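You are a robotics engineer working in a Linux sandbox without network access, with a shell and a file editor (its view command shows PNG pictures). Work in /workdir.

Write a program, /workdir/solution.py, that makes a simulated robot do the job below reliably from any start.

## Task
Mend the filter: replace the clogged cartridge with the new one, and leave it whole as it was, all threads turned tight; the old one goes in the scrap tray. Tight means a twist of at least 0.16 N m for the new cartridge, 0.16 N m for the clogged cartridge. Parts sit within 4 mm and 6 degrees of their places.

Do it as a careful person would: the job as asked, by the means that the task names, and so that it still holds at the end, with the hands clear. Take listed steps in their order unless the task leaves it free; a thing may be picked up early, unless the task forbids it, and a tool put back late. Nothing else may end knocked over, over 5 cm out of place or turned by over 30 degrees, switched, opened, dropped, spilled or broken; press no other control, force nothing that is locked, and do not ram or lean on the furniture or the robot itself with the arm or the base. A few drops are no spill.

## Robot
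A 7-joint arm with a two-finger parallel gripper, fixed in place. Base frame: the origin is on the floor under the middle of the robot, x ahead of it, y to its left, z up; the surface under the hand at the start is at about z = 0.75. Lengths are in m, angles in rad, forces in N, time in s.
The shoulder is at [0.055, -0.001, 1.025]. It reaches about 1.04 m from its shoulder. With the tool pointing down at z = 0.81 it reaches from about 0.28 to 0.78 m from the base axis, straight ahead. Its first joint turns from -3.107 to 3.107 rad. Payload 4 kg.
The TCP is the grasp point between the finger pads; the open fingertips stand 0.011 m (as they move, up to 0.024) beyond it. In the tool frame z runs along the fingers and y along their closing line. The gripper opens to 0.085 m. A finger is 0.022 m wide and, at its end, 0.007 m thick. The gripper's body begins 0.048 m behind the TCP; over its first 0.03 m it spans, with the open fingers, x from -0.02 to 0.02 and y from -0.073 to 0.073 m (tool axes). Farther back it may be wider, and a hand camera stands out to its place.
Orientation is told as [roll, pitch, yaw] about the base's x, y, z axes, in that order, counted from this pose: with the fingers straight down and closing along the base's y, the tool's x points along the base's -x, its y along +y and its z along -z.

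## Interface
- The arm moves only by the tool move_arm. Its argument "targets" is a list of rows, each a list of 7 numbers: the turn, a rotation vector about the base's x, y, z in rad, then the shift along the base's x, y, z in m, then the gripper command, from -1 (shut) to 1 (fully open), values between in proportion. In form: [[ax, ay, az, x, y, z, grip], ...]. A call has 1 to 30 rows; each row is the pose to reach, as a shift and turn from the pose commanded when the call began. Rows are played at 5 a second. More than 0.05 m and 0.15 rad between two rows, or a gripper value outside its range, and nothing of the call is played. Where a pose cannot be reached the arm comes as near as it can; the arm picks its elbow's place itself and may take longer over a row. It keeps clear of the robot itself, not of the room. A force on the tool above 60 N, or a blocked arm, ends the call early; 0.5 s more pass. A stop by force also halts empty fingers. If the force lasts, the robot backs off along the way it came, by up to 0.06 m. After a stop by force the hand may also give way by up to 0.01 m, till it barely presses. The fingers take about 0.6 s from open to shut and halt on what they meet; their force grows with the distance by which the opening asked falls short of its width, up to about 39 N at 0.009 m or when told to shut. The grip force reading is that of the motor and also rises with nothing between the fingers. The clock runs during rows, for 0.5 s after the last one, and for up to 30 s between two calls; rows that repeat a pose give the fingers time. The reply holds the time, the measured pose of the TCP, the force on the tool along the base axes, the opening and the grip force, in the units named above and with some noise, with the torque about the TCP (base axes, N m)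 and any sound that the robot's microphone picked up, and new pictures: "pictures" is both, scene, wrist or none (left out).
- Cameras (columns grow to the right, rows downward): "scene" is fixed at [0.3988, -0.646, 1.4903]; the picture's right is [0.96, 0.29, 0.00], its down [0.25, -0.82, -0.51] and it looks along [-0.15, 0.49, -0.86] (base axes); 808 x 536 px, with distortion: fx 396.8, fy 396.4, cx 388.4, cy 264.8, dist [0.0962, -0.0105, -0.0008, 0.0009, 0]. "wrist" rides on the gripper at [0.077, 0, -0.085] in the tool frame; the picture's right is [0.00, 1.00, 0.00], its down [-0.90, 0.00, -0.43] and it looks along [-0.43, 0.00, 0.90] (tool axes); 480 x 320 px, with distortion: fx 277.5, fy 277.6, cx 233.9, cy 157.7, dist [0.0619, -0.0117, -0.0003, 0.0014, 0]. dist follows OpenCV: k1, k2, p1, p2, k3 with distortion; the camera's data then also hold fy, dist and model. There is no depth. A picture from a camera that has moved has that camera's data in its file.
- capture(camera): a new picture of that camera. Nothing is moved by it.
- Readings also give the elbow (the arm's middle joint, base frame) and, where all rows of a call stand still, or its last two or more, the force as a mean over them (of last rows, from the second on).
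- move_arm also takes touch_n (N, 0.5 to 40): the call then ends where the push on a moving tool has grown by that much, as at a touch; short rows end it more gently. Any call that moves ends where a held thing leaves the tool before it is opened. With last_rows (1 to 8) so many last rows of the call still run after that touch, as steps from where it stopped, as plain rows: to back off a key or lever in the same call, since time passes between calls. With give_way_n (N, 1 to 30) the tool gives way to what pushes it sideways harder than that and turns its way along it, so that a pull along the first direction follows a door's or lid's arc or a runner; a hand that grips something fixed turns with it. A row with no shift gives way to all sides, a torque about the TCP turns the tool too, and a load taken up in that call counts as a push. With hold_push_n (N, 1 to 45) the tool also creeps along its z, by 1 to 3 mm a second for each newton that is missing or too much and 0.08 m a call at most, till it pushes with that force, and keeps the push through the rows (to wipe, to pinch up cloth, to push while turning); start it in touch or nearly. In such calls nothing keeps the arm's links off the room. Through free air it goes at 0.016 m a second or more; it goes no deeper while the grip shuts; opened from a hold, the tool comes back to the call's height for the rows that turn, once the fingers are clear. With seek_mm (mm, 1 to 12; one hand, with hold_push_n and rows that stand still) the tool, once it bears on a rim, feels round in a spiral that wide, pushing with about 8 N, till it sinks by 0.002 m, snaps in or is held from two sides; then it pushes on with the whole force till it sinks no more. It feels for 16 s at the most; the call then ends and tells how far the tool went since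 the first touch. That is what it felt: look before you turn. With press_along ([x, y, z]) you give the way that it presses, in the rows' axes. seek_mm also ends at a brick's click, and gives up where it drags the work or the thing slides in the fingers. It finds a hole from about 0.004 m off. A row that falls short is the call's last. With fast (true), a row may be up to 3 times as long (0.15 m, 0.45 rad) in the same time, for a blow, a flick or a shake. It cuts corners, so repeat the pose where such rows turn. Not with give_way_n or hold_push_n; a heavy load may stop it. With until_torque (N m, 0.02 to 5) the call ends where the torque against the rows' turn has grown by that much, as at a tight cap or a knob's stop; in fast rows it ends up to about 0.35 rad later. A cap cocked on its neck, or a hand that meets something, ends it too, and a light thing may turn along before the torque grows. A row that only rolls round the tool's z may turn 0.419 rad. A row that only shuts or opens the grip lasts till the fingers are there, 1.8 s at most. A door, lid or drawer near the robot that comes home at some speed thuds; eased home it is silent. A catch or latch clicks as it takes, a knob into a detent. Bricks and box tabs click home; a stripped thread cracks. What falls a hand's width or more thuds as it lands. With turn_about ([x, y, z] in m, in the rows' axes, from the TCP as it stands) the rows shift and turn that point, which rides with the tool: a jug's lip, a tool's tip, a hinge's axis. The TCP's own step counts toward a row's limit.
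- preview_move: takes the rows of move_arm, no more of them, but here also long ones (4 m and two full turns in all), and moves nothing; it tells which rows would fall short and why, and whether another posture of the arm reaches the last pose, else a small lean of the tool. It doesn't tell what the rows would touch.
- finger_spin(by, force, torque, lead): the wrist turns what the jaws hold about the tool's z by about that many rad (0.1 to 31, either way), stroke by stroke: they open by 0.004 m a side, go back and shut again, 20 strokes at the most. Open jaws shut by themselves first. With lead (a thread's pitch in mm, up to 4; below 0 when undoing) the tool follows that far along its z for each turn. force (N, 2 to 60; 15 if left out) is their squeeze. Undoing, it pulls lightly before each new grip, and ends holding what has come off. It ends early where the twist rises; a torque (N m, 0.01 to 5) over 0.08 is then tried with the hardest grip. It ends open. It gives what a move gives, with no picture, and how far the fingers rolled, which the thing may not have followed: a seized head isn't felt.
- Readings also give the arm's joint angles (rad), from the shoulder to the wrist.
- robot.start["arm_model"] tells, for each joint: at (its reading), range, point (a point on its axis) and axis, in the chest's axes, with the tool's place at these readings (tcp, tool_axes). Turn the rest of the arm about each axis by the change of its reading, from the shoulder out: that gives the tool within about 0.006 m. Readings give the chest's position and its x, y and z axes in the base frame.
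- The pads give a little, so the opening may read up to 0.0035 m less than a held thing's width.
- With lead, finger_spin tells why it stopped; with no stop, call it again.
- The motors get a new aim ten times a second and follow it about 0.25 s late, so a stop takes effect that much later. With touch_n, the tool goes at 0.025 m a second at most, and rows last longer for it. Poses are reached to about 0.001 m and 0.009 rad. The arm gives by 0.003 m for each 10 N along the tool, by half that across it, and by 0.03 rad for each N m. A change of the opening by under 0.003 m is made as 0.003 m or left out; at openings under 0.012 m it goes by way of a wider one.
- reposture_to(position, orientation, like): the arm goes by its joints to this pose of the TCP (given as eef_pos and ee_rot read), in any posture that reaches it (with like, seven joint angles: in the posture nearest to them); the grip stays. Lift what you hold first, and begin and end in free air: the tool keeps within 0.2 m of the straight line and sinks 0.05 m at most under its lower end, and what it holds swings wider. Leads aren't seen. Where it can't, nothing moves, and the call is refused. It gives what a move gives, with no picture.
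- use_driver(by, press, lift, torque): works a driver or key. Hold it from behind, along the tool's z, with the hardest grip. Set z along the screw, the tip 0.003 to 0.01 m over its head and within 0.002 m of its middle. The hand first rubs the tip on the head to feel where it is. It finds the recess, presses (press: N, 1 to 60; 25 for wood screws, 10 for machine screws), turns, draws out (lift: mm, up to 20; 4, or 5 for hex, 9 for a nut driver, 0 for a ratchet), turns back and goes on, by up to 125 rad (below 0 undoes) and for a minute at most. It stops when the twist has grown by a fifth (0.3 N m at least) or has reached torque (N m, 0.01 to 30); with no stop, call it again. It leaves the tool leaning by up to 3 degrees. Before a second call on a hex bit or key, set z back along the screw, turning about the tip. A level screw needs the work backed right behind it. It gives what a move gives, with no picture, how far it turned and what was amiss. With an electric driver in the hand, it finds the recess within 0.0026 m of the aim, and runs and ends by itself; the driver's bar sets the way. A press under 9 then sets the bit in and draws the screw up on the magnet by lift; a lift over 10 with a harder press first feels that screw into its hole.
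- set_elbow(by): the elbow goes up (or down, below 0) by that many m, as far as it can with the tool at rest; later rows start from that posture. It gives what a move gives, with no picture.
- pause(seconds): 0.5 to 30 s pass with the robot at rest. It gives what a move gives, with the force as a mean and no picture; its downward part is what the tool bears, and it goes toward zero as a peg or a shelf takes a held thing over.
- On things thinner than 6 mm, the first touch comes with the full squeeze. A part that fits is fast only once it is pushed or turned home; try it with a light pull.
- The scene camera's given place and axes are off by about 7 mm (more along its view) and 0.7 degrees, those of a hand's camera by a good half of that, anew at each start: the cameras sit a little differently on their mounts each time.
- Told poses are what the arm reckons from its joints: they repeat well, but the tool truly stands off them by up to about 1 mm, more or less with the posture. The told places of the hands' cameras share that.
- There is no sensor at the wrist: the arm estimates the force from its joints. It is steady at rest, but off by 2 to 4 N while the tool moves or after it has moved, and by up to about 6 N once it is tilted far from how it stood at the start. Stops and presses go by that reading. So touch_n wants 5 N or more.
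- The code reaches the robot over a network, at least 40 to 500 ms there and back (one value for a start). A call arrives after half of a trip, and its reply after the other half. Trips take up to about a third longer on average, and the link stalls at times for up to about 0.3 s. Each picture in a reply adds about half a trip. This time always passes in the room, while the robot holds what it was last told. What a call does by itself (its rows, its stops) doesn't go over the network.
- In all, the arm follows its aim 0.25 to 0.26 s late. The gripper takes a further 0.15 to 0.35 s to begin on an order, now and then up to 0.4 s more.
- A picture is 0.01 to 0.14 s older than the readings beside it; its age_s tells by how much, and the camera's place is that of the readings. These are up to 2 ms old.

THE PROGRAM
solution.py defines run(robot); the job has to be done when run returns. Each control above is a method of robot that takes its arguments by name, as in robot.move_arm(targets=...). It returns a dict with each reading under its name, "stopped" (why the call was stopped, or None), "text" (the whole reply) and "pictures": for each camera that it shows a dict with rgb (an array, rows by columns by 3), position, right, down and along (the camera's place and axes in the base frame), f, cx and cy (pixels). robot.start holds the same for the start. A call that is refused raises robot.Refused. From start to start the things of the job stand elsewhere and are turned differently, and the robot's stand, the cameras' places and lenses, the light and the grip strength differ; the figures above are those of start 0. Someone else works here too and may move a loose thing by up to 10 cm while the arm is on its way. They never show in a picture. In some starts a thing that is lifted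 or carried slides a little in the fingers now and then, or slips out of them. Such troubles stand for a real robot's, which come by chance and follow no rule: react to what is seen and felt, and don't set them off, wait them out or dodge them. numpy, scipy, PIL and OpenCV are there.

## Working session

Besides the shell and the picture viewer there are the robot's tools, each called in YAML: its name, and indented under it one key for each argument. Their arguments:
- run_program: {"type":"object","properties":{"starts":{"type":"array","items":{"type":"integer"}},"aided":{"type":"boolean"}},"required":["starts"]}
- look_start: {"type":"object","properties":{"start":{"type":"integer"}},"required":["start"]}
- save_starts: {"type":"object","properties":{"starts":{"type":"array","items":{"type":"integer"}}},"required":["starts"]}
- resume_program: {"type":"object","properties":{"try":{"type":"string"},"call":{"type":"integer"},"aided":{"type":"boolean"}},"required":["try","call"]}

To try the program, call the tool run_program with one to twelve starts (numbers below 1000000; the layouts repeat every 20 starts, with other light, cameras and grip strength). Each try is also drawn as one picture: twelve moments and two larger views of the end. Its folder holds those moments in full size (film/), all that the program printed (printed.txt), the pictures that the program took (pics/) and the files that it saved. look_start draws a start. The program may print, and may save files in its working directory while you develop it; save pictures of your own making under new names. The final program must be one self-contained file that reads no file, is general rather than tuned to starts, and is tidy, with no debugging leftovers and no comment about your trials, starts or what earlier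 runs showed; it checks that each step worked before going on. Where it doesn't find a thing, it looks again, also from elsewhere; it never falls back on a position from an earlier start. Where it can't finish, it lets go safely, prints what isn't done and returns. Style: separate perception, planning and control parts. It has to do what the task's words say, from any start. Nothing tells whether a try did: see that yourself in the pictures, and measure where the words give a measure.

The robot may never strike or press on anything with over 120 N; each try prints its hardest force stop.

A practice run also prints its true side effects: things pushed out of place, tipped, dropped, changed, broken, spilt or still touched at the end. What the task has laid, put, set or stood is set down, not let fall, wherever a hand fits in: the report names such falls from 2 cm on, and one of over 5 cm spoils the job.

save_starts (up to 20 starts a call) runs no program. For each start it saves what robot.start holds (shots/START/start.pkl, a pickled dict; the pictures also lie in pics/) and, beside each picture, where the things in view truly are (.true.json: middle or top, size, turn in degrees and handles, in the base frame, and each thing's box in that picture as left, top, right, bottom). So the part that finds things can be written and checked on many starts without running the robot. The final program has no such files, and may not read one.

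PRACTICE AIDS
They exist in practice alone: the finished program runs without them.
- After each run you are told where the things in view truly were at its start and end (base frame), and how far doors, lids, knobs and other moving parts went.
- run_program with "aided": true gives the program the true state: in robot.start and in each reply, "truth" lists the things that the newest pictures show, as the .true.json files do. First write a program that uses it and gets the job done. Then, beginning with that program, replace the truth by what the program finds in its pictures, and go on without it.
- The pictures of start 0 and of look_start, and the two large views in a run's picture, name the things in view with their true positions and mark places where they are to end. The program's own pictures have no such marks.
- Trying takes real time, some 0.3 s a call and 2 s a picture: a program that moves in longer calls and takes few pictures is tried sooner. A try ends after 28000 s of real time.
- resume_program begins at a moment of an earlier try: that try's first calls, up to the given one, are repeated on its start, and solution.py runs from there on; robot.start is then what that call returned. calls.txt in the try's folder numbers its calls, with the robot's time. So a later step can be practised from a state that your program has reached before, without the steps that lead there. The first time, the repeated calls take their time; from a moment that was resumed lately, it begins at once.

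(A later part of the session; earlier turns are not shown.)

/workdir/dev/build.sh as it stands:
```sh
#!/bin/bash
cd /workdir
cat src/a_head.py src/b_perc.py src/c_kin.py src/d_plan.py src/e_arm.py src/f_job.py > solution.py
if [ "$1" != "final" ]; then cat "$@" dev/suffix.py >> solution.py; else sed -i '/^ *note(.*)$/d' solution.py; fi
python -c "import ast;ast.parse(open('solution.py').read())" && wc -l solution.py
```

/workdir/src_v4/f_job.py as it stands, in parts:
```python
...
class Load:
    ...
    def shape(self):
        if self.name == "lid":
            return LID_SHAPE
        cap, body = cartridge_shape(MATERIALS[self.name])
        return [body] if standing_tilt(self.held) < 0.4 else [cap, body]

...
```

```bash
cd /workdir && cat src/c_kin.py src/d_plan.py | head -520
```

```text
# =============================================================================
# Planning
# =============================================================================

TOP_GRIP = CARTRIDGE_LENGTH - 0.021     # TCP above the foot when held from above
KNOB_GRIP = LID_HEIGHT - 0.001
TOP_GRIP_TILT = 0.15                    # up to this tilt a part counts as held from above
MAX_STANDING_TILT = np.radians(72)      # up to this the hand can stand a cartridge up
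STAND_OFF = 0.05                        # straight run-in before a side grasp


def arm_posture(p, R):
    """Wrist, elbow and joint angles of the elbow-up posture, for one pose or many."""
    z = R[..., 2]
    wrist = p - HAND_LENGTH * z
    span = np.linalg.norm(wrist - SHOULDER, axis=-1)
    d = np.clip(span, 0.15, UPPER_ARM + FOREARM - 1e-4)
    line = unit(wrist - SHOULDER)
    side = unit(np.cross(UP, line))
    rise = np.arccos((UPPER_ARM ** 2 + d ** 2 - FOREARM ** 2) / (2 * UPPER_ARM * d))[..., None]
    upper = np.cos(rise) * line + np.sin(rise) * np.cross(line, side)
    elbow = SHOULDER + UPPER_ARM * upper
    fore = unit(wrist - elbow)
    hinge = unit(np.cross(fore, z))

    def angle(a, b, about):
        return np.arctan2((np.cross(a, b) * about).sum(-1), (a * b).sum(-1))

    joints = np.stack([azimuth(wrist), angle(UP, upper, side), np.zeros_like(d),
                       angle(upper, fore, side), -angle(side, hinge, fore),
                       angle(fore, z, hinge), -angle(np.cross(z, hinge), R[..., 0], z)], -1)
    return span, wrist, elbow, joints


def strain(p, R, free_roll=False):
    """0 for an easy pose, rising to 1 where the arm is at one of its limits."""
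    span, _, _, q = arm_posture(p, R)
    ramps = [(span - 0.67) / (MAX_REACH - 0.67), (0.36 - span) / 0.08,
             (np.abs(q[..., 4]) - 1.6) / 0.8, (0.6 - q[..., 5]) / 0.3,
             (q[..., 5] - 1.7) / 0.25, (np.abs(q[..., 6]) - 2.2) / 0.55]
    return np.maximum(np.max(ramps[:-1] if free_roll else ramps, axis=0), 0.0)


def within_reach(pose, margin=0.008):
    """The pose, drawn in towards the robot if the wrist would be too far out."""
    offset = pose.wrist - SHOULDER
    allowed = np.sqrt(max((MAX_REACH - margin) ** 2 - offset[2] ** 2, 0.04))
    excess = np.hypot(*offset[:2]) - allowed
    return pose.shifted(-max(excess, 0.0) * bearing(azimuth(pose.wrist)))


def camera_pose(eye, heading, lean):
    """Tool pose that puts the hand camera at the given point."""
    R = tool_axes(heading, lean)
    return Pose(eye - R @ CAMERA_AT, R)


def looking_at(target, distance, heading, lean=0.0):
    R = tool_axes(heading, lean)
    return camera_pose(target - distance * R @ CAMERA_AXIS, heading, lean)


def route(a, b, roll=None):
    """Poses from a to b.

    Given the last joint's reading at a, the hand turns the way that keeps that joint off
    its stop; else it turns the short way.
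    """
    (swing_a, heading_a), (swing_b, heading_b) = swing_and_heading(a.R), swing_and_heading(b.R)
    expected = 0.0
    if roll is not None:
        expected = arm_posture(b.p, b.R)[3][6] - roll + wrap(azimuth(b.wrist) - azimuth(a.wrist))
    change = expected + wrap(heading_b - heading_a - expected)
    count = int(max(np.linalg.norm(b.p - a.p) / 0.03, abs(change) / 0.12,
                    np.linalg.norm(swing_b - swing_a) / 0.12)) + 1
    poses = []
    for t in np.arange(1, count) / count:
        R = turn(swing_a + t * (swing_b - swing_a)) @ tool_axes(heading_a + t * change)
        poses.append(within_reach(Pose(a.p + t * (b.p - a.p), R), margin=0.0))
    return poses + [b]


def hand_balls(opening):
    """The hand as balls (x, y, z, radius) in the tool frame; the fingertips come first."""
    tip, half = fingertip_depth(opening), opening / 2
    balls = [(x, s * (half + y), tip, 0.0) for s in (-1, 1) for x in (-0.011, 0.0, 0.011)
             for y in (0.0, 0.007)]
    for s in (-1, 1):
        balls += [(x, s * (half + 0.005), tip - 0.02, 0.005) for x in (-0.006, 0.006)]
        balls += [(0, s * (half + 0.014), tip - 0.042, 0.014),
                  (0, s * (half + 0.011), tip - 0.065, 0.021), (0, s * 0.04, -0.08, 0.026),
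                  (0.058, s * 0.026, -0.155, 0.024)]
    balls += [(x, 0, -0.06, 0.012) for x in (-0.01, 0.01)]
    balls += [(0, 0, z, 0.044) for z in np.arange(-0.11, -0.3, -0.04)]
    balls += [(0.079, 0, -0.097, 0.023), (-0.044, 0, -0.097, 0.023), (-0.044, 0, -0.115, 0.023)]
    return np.array(balls, float)


FINGERTIPS = 12


def cartridge_balls(held):
    centres = np.vstack([ring(0.018, 0.009, 8), np.outer([0.035, 0.06, 0.083], UP)])
    return np.column_stack([held.place(centres), [0.011] * 8 + [0.026] * 3])


def lid_balls(held):
    centres = held.place(np.vstack([ring(r, 0.012, 24) for r in (0.04, POT_RADIUS - 0.01)]))
    return np.column_stack([centres, np.full(len(centres), 0.012)])


def placed(p, R, balls):
    return p[..., None, :] + balls[:, :3] @ np.swapaxes(R, -1, -2)


def room(layout, p, R, balls):
    """Least gap between the arm, at one pose or many, and the things and the table."""
    _, wrist, elbow, _ = arm_posture(p, R)
    along = np.array([0.0, 0.25, 0.5])[:, None]
    centres = np.concatenate([placed(p, R, balls), wrist[..., None, :] * (1 - along)
                              + elbow[..., None, :] * along], -2)
    radii = np.append(balls[:, 3], [0.06] * len(along))
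    over_table = centres[..., FINGERTIPS + 4:, 2] - TABLE_Z - radii[FINGERTIPS + 4:]
    return np.minimum((layout.gap(centres) - radii).min(-1), over_table.min(-1) + 0.012)


def pose_cost(layout, p, R, balls):
    """0 for a pose with room to spare and an easy posture; inf for one that will not do."""
    effort = strain(p, R)
    cost = np.full(effort.shape, np.inf)
    able = effort < 1.0
    space = room(layout, p[able], R[able], balls)
    cost[able] = np.where(space > -0.004, effort[able] ** 2 + 3 * ramp(space, 0.03, 0.005) ** 2
                          + 30 * ramp(space, 0.005, -0.004), np.inf)
    return cost


def stacked(poses):
    return np.array([pose.p for pose in poses]), np.array([pose.R for pose in poses])


def plan_transit(layout, a, b, balls, roll, lowest):
    """The lowest way up, across and down from a to b that keeps clear, or None."""
    best, best_cost = None, np.inf
    for straighten in (False, True):
        for rise in np.append(np.arange(0.0, 0.17, 0.015), (0.19, 0.23)):
            z = max(min(a.p[2], b.p[2]), lowest) + rise
            stops = [within_reach(Pose(at_height(end.p, max(z, end.p[2])), end.R), 0.0)
                     for end in (a, b)]
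            if straighten:
                stops[1:1] = [within_reach(Pose(stop.p, tool_axes(swing_and_heading(stop.R)[1])))
                              for stop in stops]
            stops, path = [a, *stops, b], []
            for leg, (start, end) in enumerate(zip(stops, stops[1:]), 1):
                if np.linalg.norm(end.p - start.p) + np.abs(end.R - start.R).max() > 1e-4:
                    path += route(start, end, roll if 2 * leg == len(stops) else None)
            p, R = stacked([a, *path, b])
            space, effort = room(layout, p, R, balls), strain(p, R, free_roll=True)
            to_ends = [np.linalg.norm(p - end.p, axis=1)
                       + 0.1 * np.abs(R - end.R).max((1, 2)) for end in (a, b)]
            wanted = np.min([np.full(len(p), 0.02), space[0] - 0.003 + 0.15 * to_ends[0],
                             space[-1] - 0.003 + 0.15 * to_ends[1]], axis=0)
            rolls = np.abs(np.unwrap(np.append(roll, arm_posture(p, R)[3][:, 6])))[1:]
            overdone = max(effort.max() - max(1.05, effort[0] + 0.1),
                           rolls.max() - max(2.9, rolls[0] + 0.2), 0.0)
            cost = max((wanted - space).max(), 0.0) + 0.03 * overdone
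            if cost == 0.0:
                return path or [b]
            if cost < best_cost and space.min() > min(space[0], space[-1], 0.004) - 0.003:
                best, best_cost = path or [b], cost
    return best


def plan_lift(layout, tool, balls, height):
    """The pose to lift a load to, drawn aside a little if it would rub on something."""
    shifts = np.vstack([np.zeros((1, 3)), ring(0.01, 0.0, 12), ring(0.02, 0.0, 12)])
    gaps = [layout.gap(placed(tool.p + shifts + UP * z, tool.R, balls)) - balls[:, 3]
            for z in (height, height + 0.04)]
    cost = 10 * np.maximum(0.01 - np.min(gaps, axis=(0, 2)), 0.0) + np.linalg.norm(shifts, axis=1)
    return within_reach(tool.shifted(shifts[cost.argmin()] + UP * height), 0.0)


def plan_heading(layout, points, balls, roll=0.0):
    """A heading for the tool, pointing down, that serves at all of the points.

    Of the good ones, it is that which brings the last joint nearest to the given roll.
    """
    offsets = np.linspace(-2.1, 2.1, 15)
    headings = azimuth(np.mean(points, axis=0)) + np.pi + offsets
    cost = 0.05 * np.abs(offsets - roll)
    for point in points:
        poses = [within_reach(Pose(point, tool_axes(heading))) for heading in headings]
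        cost += np.minimum(pose_cost(layout, *stacked(poses), balls), 100.0)
    return headings[cost.argmin()]


def free_places(layout, margin, space, step=0.02):
    places = grid(layout.pot.p, 0.5, step)
    places = places[(table_margin(layout.table, places) > margin)
                    & (np.abs(apart(places, SHOULDER) - 0.49) < 0.2)]
    for point in layout.taken:
        places = places[apart(places, point) > 0.07]
    return places[layout.floor_gap(places) > space]


def plan_lid_place(layout):
    """A place on the table for the lid, or None."""
    layout = replace(layout, lid=None)
    places = free_places(layout, 0.045, POT_RADIUS + 0.008, step=0.01)
    if not len(places):
        return None
    reach = apart(places, SHOULDER)
    cost = (2 * ramp(table_margin(layout.table, places), 0.11, 0.045) ** 2
            + 2 * ramp(layout.floor_gap(places) - POT_RADIUS, 0.04, 0.008) ** 2
            + 2 * ramp(reach, 0.6, 0.69) + ramp(reach, 0.36, 0.29) + apart(places, layout.pot.p))
    return upright(places[cost.argmin()])


def best_poses(p, R, cost):
    return [Pose(p[i], R[i]) for i in np.argsort(cost)[:30] if np.isfinite(cost[i])]


def standing_tilt(held):
    """The tool's tilt from straight down when the held part stands upright."""
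    return np.arccos(np.clip(-held.R[2, 2], -1, 1))


def plan_upright(layout, tool, held, foot):
    """Tool poses, the best first, that have the held part upright on a point.

    A part that is held from above keeps its heading unless there is no room for that.
    """
    R = righted(tool.compose(held)).R
    yaws = np.radians(np.arange(-180, 180, 15))
    p, R = stacked([Pose(foot, turn(UP * yaw) @ R).compose(held.inverse()) for yaw in yaws])
    cost = pose_cost(layout, p, R, hand_balls(0.072)) + 0.2 * np.abs(yaws)
    if standing_tilt(held) < TOP_GRIP_TILT:
        cost = np.minimum(cost, 100.0) + 2 * np.abs(yaws)
    return best_poses(p, R, cost)


@dataclass
class Grasp:
    tool: Pose
    opening: float
    held: Pose                          # the part in the tool frame
    cost: float = 0.0


def top_grasp(part, grip, heading):
    tool = Pose(part.advanced(grip).p, tool_axes(heading))
    return Grasp(tool, MAX_OPENING, tool.inverse().compose(part))


def standing_grasps(cartridge):
    """Grasps from above; the narrow, shallow and leaning ones are for awkward places."""
    facing, grasps = azimuth(cartridge.p) + np.pi, []
    rolls, leanings = np.linspace(-2.1, 2.1, 15), (0, -0.2, 0.2, -0.45, 0.45)
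    bites = ((MAX_OPENING, 0.0), (0.061, 0.0), (0.061, 0.015))
    for roll, lean, (opening, shallow) in product(rolls, leanings, bites):
        tool = Pose(cartridge.advanced(TOP_GRIP + shallow).p, tool_axes(facing + roll, lean))
        cost = 0.05 * abs(roll - 0.9) + 8 * abs(lean) + 50 * (MAX_OPENING - opening) + 100 * shallow
        grasps.append(Grasp(tool, opening, tool.inverse().compose(cartridge), cost))
    return grasps


def knob_grasps(lid):
    """Grasps of the knob of a tilted lid."""
    grasps = []
    for heading, pitch in np.radians(list(product(range(0, 360, 15), range(-48, 49, 12)))):
        in_lid = Pose(UP * KNOB_GRIP, tool_axes(heading, pitch))
        grasps.append(Grasp(lid.compose(in_lid), 0.07, in_lid.inverse(), 5 * pitch ** 2))
    return grasps


def side_grasps(cartridge, pitches, rolls, skews, stations, play=0.02, backs=(0.002,)):
    """Grasps across a cartridge that lies or leans, at stations along it.

    The fingers are pitched towards its cap, rolled about its axis, and skewed about the
    vertical (all in degrees); on shutting they turn it by the skew.  They are opened with
    some play, and the TCP stays back from the axis.
    """
    yaw = np.arctan2(-cartridge.R[1, 2], -cartridge.R[0, 2])
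    closed, grasps = hand_balls(0.06), []
    for pitch, roll, skew, flip in np.radians(list(product(pitches, rolls, skews, (0, 180)))):
        turned = turn(UP * skew) @ cartridge.R
        axis = turned[:, 2]
        R = turn(axis * roll) @ tool_axes(yaw + skew, pitch) @ turn(UP * flip)
        outward = turn(axis * roll) @ unit(UP - axis[2] * axis)
        spare = min(play, 0.012) if abs(roll) > 0.2 or axis[2] > 0.3 else play
        opening = min(0.052 / np.cos(skew) + 0.04 * abs(np.tan(skew)) + spare, MAX_OPENING)
        tips = np.vstack([hand_balls(w)[:FINGERTIPS, :3] for w in (opening, 2 * BODY_RADIUS)]) @ R.T
        for station, least_back in product(stations, backs):
            point = cartridge.advanced(station).p
            back = max((TABLE_Z + 0.003 - point[2] - tips[:, 2].min()) / outward[2], least_back)
            bite = -(tips[FINGERTIPS:] @ outward).min() - back
            tool = Pose(point + back * outward, R)
            held = tool.inverse().compose(Pose(point - station * axis, turned))
            cost = (3 * ramp(bite, 0.016, 0.005) ** 2 + abs(roll) + 5 * abs(skew)
                    + 8 * abs(station - 0.066))
            if bite > 0.005 and (cartridge_gap(held, closed[:, :3]) - closed[:, 3]).min() > 0.002:
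                grasps.append(Grasp(tool, opening, held, float(cost)))
    return grasps


def rate_grasps(layout, grasps, lift=0.0):
    """The grasps that can be made and lifted, with the cost of their poses added."""
    rated = []
    for opening in {grasp.opening for grasp in grasps}:
        group = [grasp for grasp in grasps if grasp.opening == opening]
        p, R = stacked([grasp.tool for grasp in group])
        costs = np.max([pose_cost(layout, p + shift, R, hand_balls(opening))
                        for shift in (0.0, -STAND_OFF * R[..., 2], lift * UP)], axis=0)
        rated += [replace(g, cost=g.cost + c) for g, c in zip(group, costs) if np.isfinite(c)]
    return rated


def spread_over(places, tool, z):
    """The tool's pose, given for a thing at the origin, for every place and many yaws."""
    spins = turn(np.outer(np.radians(np.arange(0, 360, 15)), UP))
    p = at_height(places, z)[:, None] + spins @ tool.p
    return p.reshape(-1, 3), np.tile(spins @ tool.R, (len(places), 1, 1))


def plan_stand(layout, held, near):
    """Tool poses, the best first, that stand a held cartridge on the table."""
    places = free_places(layout, 0.05, CAP_RADIUS + 0.025)
    lid_place = None if layout.lid_is_aside else plan_lid_place(layout)
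    if not len(places):
        return []
    reach = apart(places, SHOULDER)
    extra = (ramp(table_margin(layout.table, places), 0.13, 0.05) ** 2 + apart(places, near)
             + 2 * ramp(layout.floor_gap(places), 0.085, 0.05) ** 2
             + 3 * ramp(reach, 0.62, 0.69) + ramp(reach, 0.4, 0.3))
    if lid_place:
        extra += 5 * ramp(apart(places, lid_place.p), POT_RADIUS + 0.085, POT_RADIUS + 0.05)
    p, R = spread_over(places, held.inverse(), TABLE_Z)
    cost = pose_cost(layout, p, R, hand_balls(0.072)) + np.repeat(extra, len(p) // len(places))
    return best_poses(p, R, cost)


def plan_lay(layout, held, near):
    """Tool poses, the best first, that lay a held cartridge where it can be grasped well."""
    places = free_places(layout, 0.07, CAP_RADIUS + 0.015)
    if not len(places):
        return []
    model = lying([0.0, 0.0], np.pi).shifted(-UP * TABLE_Z)
    sides = [Pose(model.p, model.R @ turn(UP * a)).compose(held.inverse())
             for a in np.radians(np.arange(0, 360, 2))]
    level = min(sides, key=lambda tool: abs(tool.R[2, 1]) + tool.R[2, 2])
    p, R = spread_over(places, level, TABLE_Z)
    cost = pose_cost(layout, p, R, hand_balls(0.072))
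    regrasps = side_grasps(model.shifted(UP * TABLE_Z), (35, 45), (0,), (0,), (0.075,))
    cost += np.min([pose_cost(layout, *spread_over(places, g.tool, 0.0), hand_balls(g.opening))
                    for g in regrasps], axis=0)
    ends = [spread_over(places, Pose(model.advanced(s).p * [1, 1, 0], np.eye(3)), TABLE_Z)[0]
            for s in (0.0, CARTRIDGE_LENGTH)]
    cost += np.repeat(apart(places, near), len(p) // len(places))
    for end in ends:
        cost += (10 * ramp(layout.floor_gap(end), 0.06, 0.03) ** 2
                 + 2 * ramp(table_margin(layout.table, end), 0.12, 0.04) ** 2)
    return best_poses(p, R, cost)


def plan_cartridge_grasp(layout, cartridge, failed):
    """The best grasp of a cartridge, or None.

    Those that let it be stood up are preferred, those like the failed tool poses avoided.
    """
    pitches, rolls = np.arange(-50, 56, 7.5), (-28, -22, -15, -8, 0, 8, 15, 22, 28)
    in_pot = layout.in_pot(middle_of(cartridge))
    if stands(cartridge):
        grasps = standing_grasps(cartridge)
    elif cartridge.R[2, 2] > 0.3:
        grasps = side_grasps(cartridge, pitches, rolls, (0,), (0.035, 0.05, 0.062, 0.075, 0.085))
    elif in_pot:
        grasps = side_grasps(cartridge, range(-30, 31, 6), range(-24, 25, 4), (0,),
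                             np.arange(0.02, 0.09, 0.005), play=0.005, backs=(0.006, 0.013))
    else:
        grasps = side_grasps(cartridge, pitches, rolls, (-26, -14, 0, 14, 26), (0.05, 0.062, 0.075))
    grasps = rate_grasps(layout, grasps, POT_HEIGHT * in_pot)
    for grasp in grasps:
        tilt = standing_tilt(grasp.held)
        grasp.cost += (2.5 + 0.5 * abs(tilt - np.pi / 2) if tilt > MAX_STANDING_TILT
                       else 1.5 * ramp(tilt, np.radians(48), MAX_STANDING_TILT) ** 2)
        grasp.cost += 3 * sum(np.linalg.norm(turn_between(tool.R, grasp.tool.R)) < 0.25
                              and apart(tool.p, grasp.tool.p) < 0.03 for tool in failed)
    return min(grasps, key=lambda grasp: grasp.cost, default=None)


ROLLING_OPENING, ROLLING_DISTANCE = 0.016, 0.02


def plan_roll(layout, cartridge):
    """How to roll a lying cartridge into the open under the fingertips, or None.

    Gives the tool's pose at the first touch and the cartridge's shift.
    """
    if stands(cartridge) or leans(cartridge) or layout.in_pot(middle_of(cartridge)):
        return None
    axis = cartridge.place(np.outer(np.linspace(0.01, CARTRIDGE_LENGTH - 0.01, 7), UP))
    balls, strokes = hand_balls(ROLLING_OPENING), []
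    for side, lean, flip in product((-1, 1), np.radians([0, 8, 16, 24]), (0.0, np.pi)):
        way = side * unit(np.cross(UP, cartridge.R[:, 2]))
        shift = ROLLING_DISTANCE * way
        R = tool_axes(np.arctan2(way[1], way[0]), -lean) @ turn(UP * flip)
        tool = Pose(middle_of(cartridge) + 0.45 * shift, R).advanced(
            -BODY_RADIUS - fingertip_depth(ROLLING_OPENING))
        gain = layout.gap(axis + 2 * shift).min() - max(layout.gap(axis - 2 * shift).min(), 0.0)
        cost = pose_cost(layout, *stacked([tool, tool.shifted(2 * shift), tool.advanced(-0.05)]),
                         balls).max() + 3 * lean - 100 * gain
        on_table = table_margin(layout.table, axis + shift).min() > 0.02
        if np.isfinite(cost) and gain > 0.003 and on_table:
            strokes.append((cost, tool, shift))
    return min(strokes, key=lambda stroke: stroke[0])[1:] if strokes else None


def plan_lid_grasp(layout, lid, heading):
    """The best grasp of the lid, or None; if it lies flat, that with the given heading."""
    if stands(lid):
        return top_grasp(lid, KNOB_GRIP, heading)
    return min(rate_grasps(layout, knob_grasps(lid), 0.05), key=lambda g: g.cost, default=None)
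```

run_program:
  starts: [1000,1001,1002,1003,1004,1005,1006,1007,1008,1009]

```text
start 1000: the program ran to its end; ended at 503 s after 134 calls; force stops 0; side effects: none; picture: runs/052_start1000/film.png
truly, at the start (base frame, m): clay filter pot middle [0.302, -0.512, 0.82], turned -135.0 degrees; clay filter lid middle [0.302, -0.512, 0.908], turned -135.0 degrees; new cartridge middle [0.133, -0.656, 0.776], turned 54.0 degrees
truly, at the end (base frame, m): clay filter pot middle [0.302, -0.512, 0.82], turned -135.0 degrees; clay filter lid middle [0.301, -0.512, 0.908], turned -136.0 degrees; clogged cartridge middle [0.034, -0.588, 0.807], turned 80.0 degrees; scrap tray top [0.032, -0.588, 0.754], turned -134.0 degrees; leaflet middle [0.454, -0.703, 0.883], turned -130.0 degrees; scrap tray middle [0.032, -0.588, 0.767], turned -134.0 degrees
Done.

start 1001: the program ran to its end; ended at 512 s after 131 calls; force stops 0; side effects: none; picture: runs/052_start1001/film.png
truly, at the start (base frame, m): clay filter pot middle [0.421, -0.49, 0.82], turned -142.0 degrees; clay filter lid middle [0.421, -0.49, 0.908], turned -142.0 degrees; new cartridge middle [0.279, -0.831, 0.776], turned -179.0 degrees; scrap tray top [0.189, -0.548, 0.754], turned -141.0 degrees; scrap tray middle [0.189, -0.548, 0.767], turned -141.0 degrees
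truly, at the end (base frame, m): clay filter lid middle [0.421, -0.49, 0.908], turned -142.0 degrees; clogged cartridge middle [0.19, -0.548, 0.807], turned 71.0 degrees; scrap tray top [0.189, -0.548, 0.754], turned -141.0 degrees; scrap tray middle [0.189, -0.548, 0.767], turned -141.0 degrees; leaflet middle [0.682, -0.706, 0.883], turned -128.0 degrees
Done.

start 1002: the program ran to its end; ended at 521 s after 130 calls; force stops 0; side effects: none; picture: runs/052_start1002/film.png
truly, at the start (base frame, m): clay filter pot middle [0.599, -0.196, 0.82], turned -140.0 degrees; clay filter lid middle [0.599, -0.196, 0.908], turned -140.0 degrees; new cartridge middle [0.629, -0.487, 0.776], turned 174.0 degrees; scrap tray top [0.45, -0.486, 0.754], turned -83.0 degrees
truly, at the end (base frame, m): clay filter pot middle [0.598, -0.196, 0.82], turned -140.0 degrees; clay filter lid middle [0.599, -0.197, 0.908], turned -140.0 degrees; clogged cartridge middle [0.451, -0.485, 0.807], turned 56.0 degrees; scrap tray top [0.45, -0.486, 0.754], turned -83.0 degrees; leaflet middle [0.882, -0.162, 0.883], turned -98.0 degrees; scrap tray middle [0.45, -0.486, 0.767], turned -83.0 degrees
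Done.

start 1003: the program ran to its end; ended at 528 s after 133 calls; force stops 0; side effects: none; picture: runs/052_start1003/film.png
truly, at the start (base frame, m): clay filter pot middle [0.349, -0.485, 0.82], turned -146.0 degrees; clay filter lid middle [0.349, -0.485, 0.908], turned -146.0 degrees; new cartridge middle [0.281, -0.696, 0.776], turned -148.0 degrees; scrap tray top [0.135, -0.598, 0.754], turned -144.0 degrees
truly, at the end (base frame, m): clay filter pot middle [0.348, -0.484, 0.82], turned -146.0 degrees; clay filter lid middle [0.348, -0.484, 0.908], turned -148.0 degrees; clogged cartridge middle [0.136, -0.598, 0.807], turned 71.0 degrees; scrap tray top [0.135, -0.598, 0.754], turned -144.0 degrees; scrap tray middle [0.135, -0.598, 0.767], turned -144.0 degrees; leaflet middle [0.624, -0.636, 0.883], turned -135.0 degrees
Done.

start 1004: the program ran to its end; ended at 535 s after 133 calls; force stops 0; side effects: none; picture: runs/052_start1004/film.png
truly, at the start (base frame, m): clay filter pot middle [0.247, -0.523, 0.82], turned 161.0 degrees; clay filter lid middle [0.247, -0.523, 0.908], turned 161.0 degrees; new cartridge middle [0.184, -0.763, 0.776], turned 103.0 degrees; scrap tray top [0.006, -0.622, 0.754], turned -134.0 degrees
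truly, at the end (base frame, m): clay filter pot middle [0.246, -0.522, 0.82], turned 161.0 degrees; clay filter lid middle [0.246, -0.523, 0.908], turned 161.0 degrees; clogged cartridge middle [0.007, -0.624, 0.807], turned 22.0 degrees; scrap tray top [0.006, -0.623, 0.754], turned -134.0 degrees; leaflet middle [0.532, -0.661, 0.883], turned -139.0 degrees; scrap tray middle [0.006, -0.623, 0.767], turned -134.0 degrees
Done.

start 1005: the program ran to its end; ended at 562 s after 147 calls; force stops 0; side effects: none; picture: runs/052_start1005/film.png
truly, at the start (base frame, m): clay filter pot middle [0.382, -0.487, 0.82], turned -115.0 degrees; clay filter lid middle [0.382, -0.487, 0.908], turned -115.0 degrees; new cartridge middle [0.312, -0.723, 0.776], turned -127.0 degrees; scrap tray top [0.159, -0.62, 0.754], turned -121.0 degrees
truly, at the end (base frame, m): clay filter pot middle [0.381, -0.487, 0.82], turned -115.0 degrees; clay filter lid middle [0.382, -0.487, 0.908], turned -115.0 degrees; clogged cartridge middle [0.162, -0.621, 0.807], turned 85.0 degrees; scrap tray top [0.159, -0.621, 0.754], turned -121.0 degrees; leaflet middle [0.603, -0.668, 0.883], turned -140.0 degrees; scrap tray middle [0.159, -0.621, 0.767], turned -121.0 degrees
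Done.

start 1006: the program ran to its end; ended at 528 s after 147 calls; force stops 0; side effects: none; picture: runs/052_start1006/film.png
truly, at the start (base frame, m): clay filter pot middle [0.371, -0.398, 0.82], turned -149.0 degrees; clay filter lid middle [0.371, -0.398, 0.908], turned -149.0 degrees; new cartridge middle [0.206, -0.663, 0.776], turned -85.0 degrees; scrap tray top [0.069, -0.487, 0.754], turned -160.0 degrees
truly, at the end (base frame, m): clay filter pot middle [0.37, -0.397, 0.82], turned -149.0 degrees; clay filter lid middle [0.371, -0.398, 0.908], turned -149.0 degrees; clogged cartridge middle [0.07, -0.488, 0.807], turned 56.0 degrees; scrap tray top [0.069, -0.487, 0.754], turned -160.0 degrees; leaflet middle [0.526, -0.649, 0.883], turned -133.0 degrees; scrap tray middle [0.069, -0.487, 0.767], turned -160.0 degrees
Done.

start 1007: the program ran to its end; ended at 551 s after 147 calls; force stops 0; side effects: none; picture: runs/052_start1007/film.png
truly, at the start (base frame, m): clay filter pot middle [0.255, -0.589, 0.82], turned 165.0 degrees; clay filter lid middle [0.255, -0.589, 0.908], turned 165.0 degrees; new cartridge middle [0.005, -0.759, 0.776], turned -32.0 degrees; scrap tray top [0.011, -0.563, 0.754], turned 163.0 degrees; scrap tray middle [0.011, -0.563, 0.767], turned 163.0 degrees
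truly, at the end (base frame, m): clay filter pot middle [0.255, -0.588, 0.82], turned 165.0 degrees; clay filter lid middle [0.255, -0.588, 0.908], turned 161.0 degrees; clogged cartridge middle [0.013, -0.566, 0.807], turned 18.0 degrees; scrap tray top [0.011, -0.563, 0.754], turned 163.0 degrees; scrap tray middle [0.011, -0.563, 0.767], turned 163.0 degrees; leaflet middle [0.361, -0.882, 0.883], turned 178.0 degrees
Done.

start 1008: the program ran to its end; ended at 522 s after 134 calls; force stops 0; side effects: none; picture: runs/052_start1008/film.png
truly, at the start (base frame, m): clay filter pot middle [0.285, -0.373, 0.82], turned 176.0 degrees; clay filter lid middle [0.285, -0.373, 0.908], turned 176.0 degrees; new cartridge middle [0.176, -0.59, 0.776], turned 20.0 degrees; scrap tray top [0.026, -0.477, 0.754], turned -127.0 degrees; scrap tray middle [0.026, -0.477, 0.767], turned -127.0 degrees
truly, at the end (base frame, m): clay filter pot middle [0.286, -0.373, 0.82], turned 176.0 degrees; clay filter lid middle [0.286, -0.374, 0.908], turned 176.0 degrees; clogged cartridge middle [0.028, -0.472, 0.807], turned 24.0 degrees; scrap tray top [0.026, -0.477, 0.754], turned -127.0 degrees; leaflet middle [0.515, -0.615, 0.883], turned -127.0 degrees; scrap tray middle [0.026, -0.477, 0.767], turned -127.0 degrees
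Done.

start 1009: the program ran to its end; ended at 518 s after 132 calls; force stops 0; side effects: none; picture: runs/052_start1009/film.png
truly, at the start (base frame, m): clay filter pot middle [0.347, -0.421, 0.82], turned 179.0 degrees; clay filter lid middle [0.347, -0.421, 0.908], turned 179.0 degrees; new cartridge middle [0.219, -0.68, 0.776], turned -2.0 degrees; scrap tray top [0.088, -0.518, 0.754], turned -157.0 degrees
truly, at the end (base frame, m): clay filter pot middle [0.347, -0.421, 0.82], turned 179.0 degrees; clay filter lid middle [0.347, -0.421, 0.908], turned 179.0 degrees; clogged cartridge middle [0.089, -0.52, 0.807], turned 30.0 degrees; scrap tray top [0.088, -0.518, 0.754], turned -157.0 degrees; scrap tray middle [0.088, -0.518, 0.767], turned -157.0 degrees; leaflet middle [0.623, -0.63, 0.883], turned -135.0 degrees
Done.
```

View /workdir/runs/052_start1005/film.png

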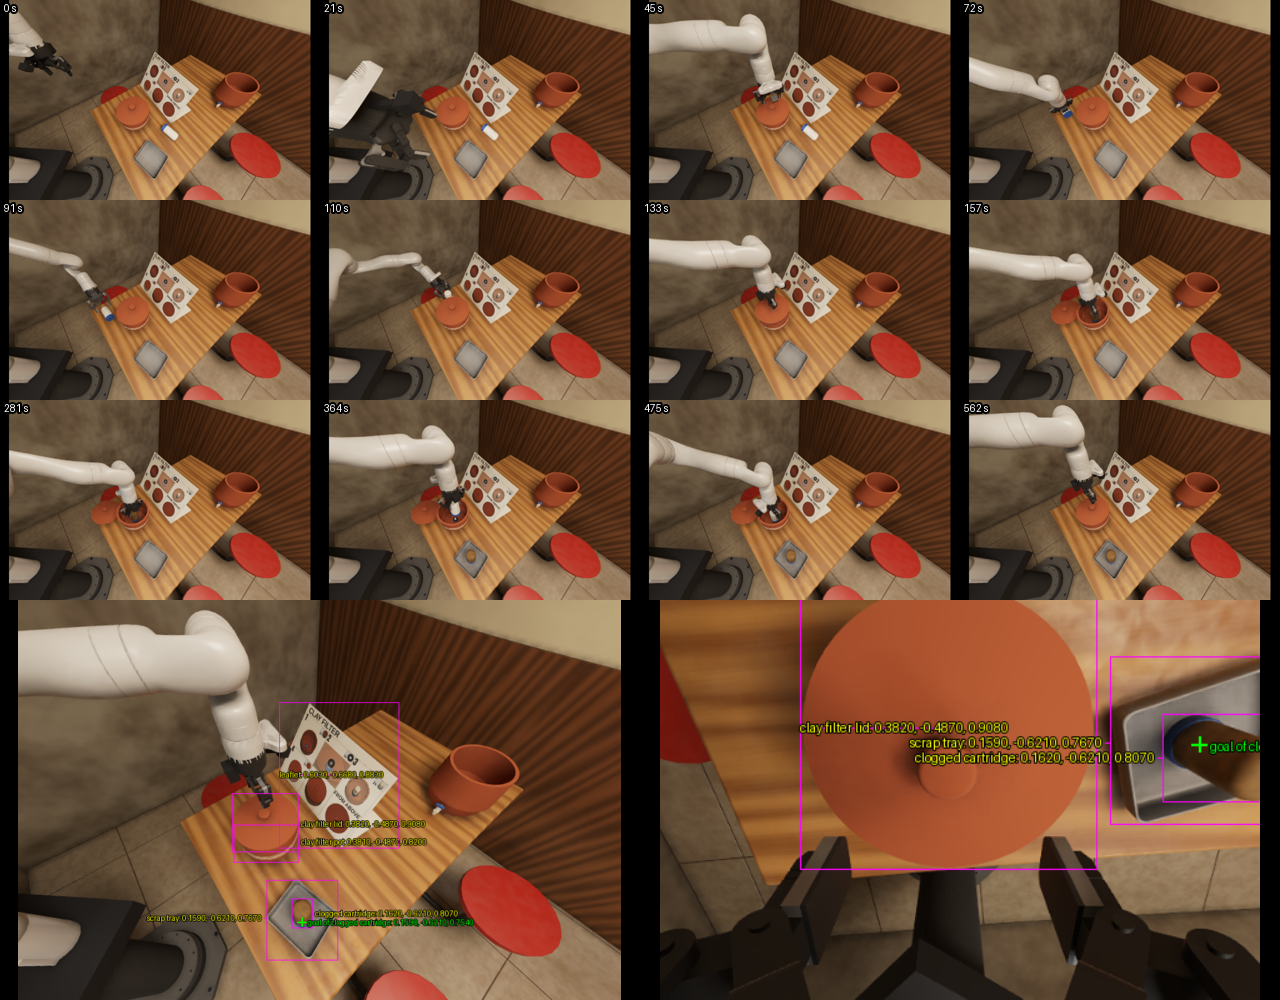

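run_program:
  starts: [1010,1011,1012,1013,1014,1015,1016,1017,1018,1019]

```text
start 1010: the program ran to its end; ended at 548 s after 137 calls; force stops 0; side effects: none; picture: runs/053_start1010/film.png
truly, at the start (base frame, m): clay filter pot middle [0.351, -0.305, 0.82], turned -169.0 degrees; clay filter lid middle [0.351, -0.305, 0.908], turned -169.0 degrees; new cartridge middle [0.246, -0.648, 0.776], turned 24.0 degrees; scrap tray top [0.134, -0.426, 0.754], turned -121.0 degrees; leaflet middle [0.597, -0.583, 0.883], turned -132.0 degrees
truly, at the end (base frame, m): clay filter pot middle [0.35, -0.305, 0.82], turned -169.0 degrees; clay filter lid middle [0.351, -0.305, 0.908], turned -169.0 degrees; clogged cartridge middle [0.136, -0.427, 0.807], turned 42.0 degrees; scrap tray top [0.134, -0.426, 0.754], turned -121.0 degrees; scrap tray middle [0.134, -0.426, 0.767], turned -121.0 degrees; leaflet middle [0.597, -0.583, 0.883], turned -132.0 degrees
Done.

start 1011: the program ran to its end; ended at 576 s after 152 calls; force stops 0; side effects: none; picture: runs/053_start1011/film.png
truly, at the start (base frame, m): clay filter pot middle [0.247, -0.379, 0.82], turned -133.0 degrees; clay filter lid middle [0.247, -0.379, 0.908], turned -133.0 degrees; new cartridge middle [0.148, -0.68, 0.776], turned 131.0 degrees; scrap tray top [0.068, -0.515, 0.754], turned -147.0 degrees; scrap tray middle [0.068, -0.515, 0.767], turned -147.0 degrees
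truly, at the end (base frame, m): clay filter pot middle [0.246, -0.379, 0.82], turned -133.0 degrees; clay filter lid middle [0.246, -0.38, 0.908], turned -135.0 degrees; clogged cartridge middle [0.068, -0.515, 0.807], turned 86.0 degrees; scrap tray top [0.068, -0.515, 0.754], turned -147.0 degrees; scrap tray middle [0.068, -0.515, 0.767], turned -147.0 degrees
Done.

start 1012: the program ran to its end; ended at 583 s after 146 calls; force stops 0; side effects: none; picture: runs/053_start1012/film.png
truly, at the start (base frame, m): clay filter pot middle [0.37, -0.506, 0.82], turned -158.0 degrees; clay filter lid middle [0.37, -0.506, 0.908], turned -158.0 degrees; new cartridge middle [0.255, -0.706, 0.776], turned -122.0 degrees; scrap tray top [0.077, -0.538, 0.754], turned -132.0 degrees
truly, at the end (base frame, m): clay filter pot middle [0.369, -0.505, 0.82], turned -158.0 degrees; clay filter lid middle [0.37, -0.505, 0.908], turned -159.0 degrees; clogged cartridge middle [0.08, -0.538, 0.807], turned 38.0 degrees; scrap tray top [0.077, -0.538, 0.754], turned -132.0 degrees; leaflet middle [0.636, -0.642, 0.883], turned -127.0 degrees; scrap tray middle [0.077, -0.538, 0.767], turned -132.0 degrees
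Done.

start 1013: the program ran to its end; ended at 206 s after 106 calls; force stops 0; side effects: cf candle broken; picture: runs/053_start1013/film.png
truly, at the start (base frame, m): clay filter pot middle [0.343, -0.446, 0.82], turned -112.0 degrees; clay filter lid middle [0.343, -0.446, 0.908], turned -112.0 degrees; new cartridge middle [0.228, -0.682, 0.776], turned 0.0 degrees; scrap tray top [0.107, -0.554, 0.754], turned -112.0 degrees; leaflet middle [0.594, -0.585, 0.883], turned -137.0 degrees
truly, at the end (base frame, m): clay filter pot middle [0.343, -0.446, 0.82], turned -112.0 degrees; clay filter lid middle [0.343, -0.446, 0.908], turned -112.0 degrees; scrap tray top [0.107, -0.554, 0.754], turned -112.0 degrees
Not done: stand the new cartridge up; take the lid off; put the clogged cartridge in the scrap tray; screw the new cartridge on tight; put the lid back (the new cartridge is not to be seen).

start 1014: the program ran to its end; ended at 564 s after 151 calls; force stops 0; side effects: none; picture: runs/053_start1014/film.png
truly, at the start (base frame, m): clay filter pot middle [0.546, 0.413, 0.82], turned -81.0 degrees; clay filter lid middle [0.546, 0.413, 0.908], turned -81.0 degrees; new cartridge middle [0.879, 0.306, 0.776], turned -25.0 degrees; scrap tray top [0.696, 0.177, 0.754], turned -140.0 degrees
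truly, at the end (base frame, m): clay filter pot middle [0.545, 0.413, 0.82], turned -81.0 degrees; clay filter lid middle [0.545, 0.414, 0.908], turned -82.0 degrees; clogged cartridge middle [0.697, 0.179, 0.807], turned 133.0 degrees; scrap tray top [0.697, 0.178, 0.754], turned -140.0 degrees; scrap tray middle [0.697, 0.178, 0.767], turned -140.0 degrees; leaflet middle [0.822, 0.645, 0.883], turned -41.0 degrees
Done.

start 1015: the program ran to its end; ended at 515 s after 131 calls; force stops 0; side effects: none; picture: runs/053_start1015/film.png
truly, at the start (base frame, m): clay filter pot middle [0.269, -0.51, 0.82], turned -169.0 degrees; clay filter lid middle [0.269, -0.51, 0.908], turned -169.0 degrees; new cartridge middle [0.133, -0.748, 0.776], turned 53.0 degrees; scrap tray top [-0.004, -0.595, 0.754], turned -122.0 degrees
truly, at the end (base frame, m): clay filter pot middle [0.268, -0.509, 0.82], turned -169.0 degrees; clay filter lid middle [0.268, -0.51, 0.908], turned -169.0 degrees; clogged cartridge middle [-0.003, -0.595, 0.807], turned 44.0 degrees; scrap tray top [-0.004, -0.595, 0.754], turned -122.0 degrees; leaflet middle [0.52, -0.628, 0.883], turned -136.0 degrees; scrap tray middle [-0.004, -0.595, 0.767], turned -122.0 degrees
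Done.

start 1016: the program ran to its end; ended at 527 s after 130 calls; force stops 0; side effects: none; picture: runs/053_start1016/film.png
truly, at the start (base frame, m): clay filter pot middle [0.423, -0.416, 0.82], turned 173.0 degrees; clay filter lid middle [0.423, -0.416, 0.908], turned 173.0 degrees; new cartridge middle [0.271, -0.778, 0.776], turned 70.0 degrees; scrap tray top [0.216, -0.608, 0.754], turned -172.0 degrees
truly, at the end (base frame, m): clay filter lid middle [0.423, -0.417, 0.908], turned 173.0 degrees; clogged cartridge middle [0.218, -0.609, 0.807], turned 29.0 degrees; scrap tray top [0.216, -0.608, 0.754], turned -172.0 degrees; scrap tray middle [0.216, -0.608, 0.767], turned -172.0 degrees; leaflet middle [0.553, -0.749, 0.883], turned -137.0 degrees
Done.

start 1017: the program ran to its end; ended at 543 s after 134 calls; force stops 0; side effects: none; picture: runs/053_start1017/film.png
truly, at the start (base frame, m): clay filter pot middle [0.494, -0.093, 0.82], turned -40.0 degrees; clay filter lid middle [0.494, -0.093, 0.908], turned -40.0 degrees; new cartridge middle [0.53, -0.324, 0.776], turned 169.0 degrees; scrap tray top [0.342, -0.455, 0.754], turned -88.0 degrees
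truly, at the end (base frame, m): clay filter pot middle [0.494, -0.094, 0.82], turned -40.0 degrees; clay filter lid middle [0.495, -0.093, 0.908], turned -41.0 degrees; clogged cartridge middle [0.344, -0.454, 0.807], turned 157.0 degrees; scrap tray top [0.342, -0.455, 0.754], turned -88.0 degrees; leaflet middle [0.757, -0.246, 0.883], turned -89.0 degrees
Done.

start 1018: the program ran to its end; ended at 517 s after 135 calls; force stops 0; side effects: none; picture: runs/053_start1018/film.png
truly, at the start (base frame, m): clay filter pot middle [0.41, -0.504, 0.82], turned -158.0 degrees; clay filter lid middle [0.41, -0.504, 0.908], turned -158.0 degrees; new cartridge middle [0.313, -0.759, 0.776], turned 9.0 degrees; scrap tray top [0.195, -0.635, 0.754], turned -150.0 degrees
truly, at the end (base frame, m): clay filter pot middle [0.409, -0.502, 0.82], turned -159.0 degrees; clay filter lid middle [0.409, -0.502, 0.908], turned -159.0 degrees; clogged cartridge middle [0.197, -0.635, 0.807], turned 57.0 degrees; scrap tray top [0.195, -0.635, 0.754], turned -150.0 degrees; leaflet middle [0.609, -0.745, 0.883], turned -126.0 degrees; scrap tray middle [0.195, -0.635, 0.767], turned -150.0 degrees
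Done.

start 1019: the program ran to its end; ended at 501 s after 132 calls; force stops 0; side effects: none; picture: runs/053_start1019/film.png
truly, at the start (base frame, m): clay filter pot middle [0.309, -0.432, 0.82], turned -129.0 degrees; clay filter lid middle [0.309, -0.432, 0.908], turned -129.0 degrees; new cartridge middle [0.191, -0.769, 0.776], turned 151.0 degrees; scrap tray top [0.118, -0.56, 0.754], turned 158.0 degrees; scrap tray middle [0.118, -0.56, 0.767], turned 158.0 degrees
truly, at the end (base frame, m): clay filter lid middle [0.309, -0.433, 0.908], turned -129.0 degrees; clogged cartridge middle [0.12, -0.56, 0.807], turned 89.0 degrees; scrap tray top [0.118, -0.56, 0.754], turned 158.0 degrees; scrap tray middle [0.118, -0.56, 0.767], turned 158.0 degrees; leaflet middle [0.61, -0.658, 0.883], turned -136.0 degrees
Done.
```

View /workdir/runs/053_start1013/film.png

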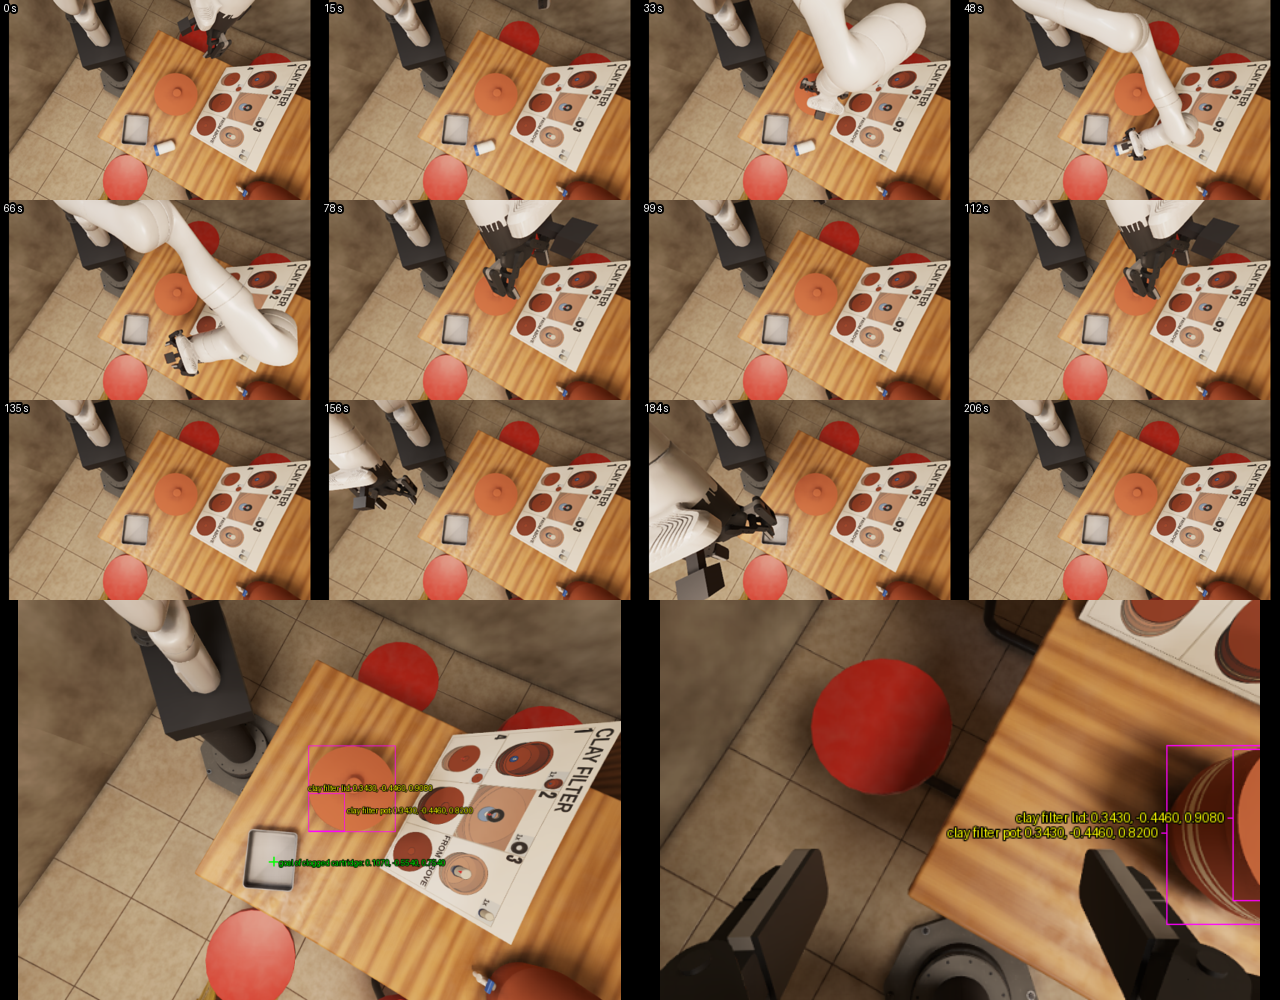

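```bash
cd /workdir/runs/053_start1013 && head -50 calls.txt | tr '\n' ';'; ls pics | tr '\n' ' '; ls film; cat printed.txt; ls ..//053_start1013
```

```text
1 7.7 s reposture_to;2 9.1 s move_arm;3 9.4 s capture;4 11.6 s move_arm;5 11.9 s capture;6 14.6 s move_arm;7 14.9 s capture;8 17.7 s move_arm;9 18.0 s capture;10 21.1 s move_arm;11 21.4 s capture;12 26.5 s move_arm;13 26.8 s capture;14 32.8 s move_arm;15 34.8 s move_arm;16 35.1 s capture;17 42.5 s move_arm;18 45.9 s move_arm;19 46.1 s capture;20 48.3 s move_arm;21 51.5 s move_arm;22 53.6 s move_arm;23 55.2 s move_arm;24 55.5 s capture;25 57.8 s set_elbow;26 59.5 s move_arm;27 61.5 s move_arm;28 63.6 s move_arm;29 65.6 s move_arm;30 67.4 s move_arm;31 72.3 s move_arm;32 72.7 s capture;33 75.4 s move_arm;34 75.7 s capture;35 78.4 s move_arm;36 78.7 s capture;37 81.9 s move_arm;38 82.2 s capture;39 87.6 s move_arm;40 87.9 s capture;41 90.7 s move_arm;42 91.0 s capture;43 93.7 s move_arm;44 94.0 s capture;45 96.8 s move_arm;46 97.1 s capture;47 99.4 s move_arm;48 101.4 s move_arm;49 102.8 s move_arm;50 106.0 s move_arm;000_scene.json 000_scene.png 000_wrist.json 000_wrist.png 004_wrist.json 004_wrist.png 006_wrist.json 006_wrist.png 009_wrist.json 009_wrist.png 011_wrist.json 011_wrist.png 014_wrist.json 014_wrist.png 017_wrist.json 017_wrist.png 021_wrist.json 021_wrist.png 025_wrist.json 025_wrist.png 032_wrist.json 032_wrist.png 043_wrist.json 043_wrist.png 045_wrist.json 045_wrist.png 048_wrist.json 048_wrist.png 050_wrist.json 050_wrist.png 053_wrist.json 053_wrist.png 055_wrist.json 055_wrist.png 058_wrist.json 058_wrist.png 060_wrist.json 060_wrist.png 067_wrist.json 067_wrist.png 069_wrist.json 069_wrist.png 072_wrist.json 072_wrist.png 074_wrist.json 074_wrist.png 077_wrist.json 077_wrist.png 079_wrist.json 079_wrist.png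 081_wrist.json 081_wrist.png 084_wrist.json 084_wrist.png 090_wrist.json 090_wrist.png 093_wrist.json 093_wrist.png 095_wrist.json 095_wrist.png 097_wrist.json 097_wrist.png 100_wrist.json 100_wrist.png 102_wrist.json 102_wrist.png 104_wrist.json 104_wrist.png 107_wrist.json 107_wrist.png 113_wrist.json 113_wrist.png 115_wrist.json 115_wrist.png 117_wrist.json 117_wrist.png 120_wrist.json 120_wrist.png 122_wrist.json 122_wrist.png 124_wrist.json 124_wrist.png 127_wrist.json 127_wrist.png 129_wrist.json 129_wrist.png 00_0s.png
01_15s.png
02_33s.png
03_48s.png
04_66s.png
05_78s.png
06_99s.png
07_112s.png
08_135s.png
09_156s.png
10_184s.png
11_206s.png
Not done: stand the new cartridge up; take the lid off; put the clogged cartridge in the scrap tray; screw the new cartridge on tight; put the lid back (the new cartridge is not to be seen).
calls.txt
film
film.png
pics
printed.txt
solution.py
```

```bash
cd /workdir && python - <<'E'
import cv2,numpy as np
d='runs/053_start1013/'
a=[cv2.imread(d+f'pics/{i:03d}_wrist.png') for i in (25,32,43)]
b=[cv2.resize(cv2.imread(d+'film/'+f),(a[0].shape[1],a[0].shape[0])) for f in ('03_48s.png','04_66s.png','05_78s.png')]
cv2.imwrite('dev/a.png',np.vstack([np.hstack(a),np.hstack(b)]))
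E
dev/build.sh /dev/null
```

```text
2154 solution.py
```

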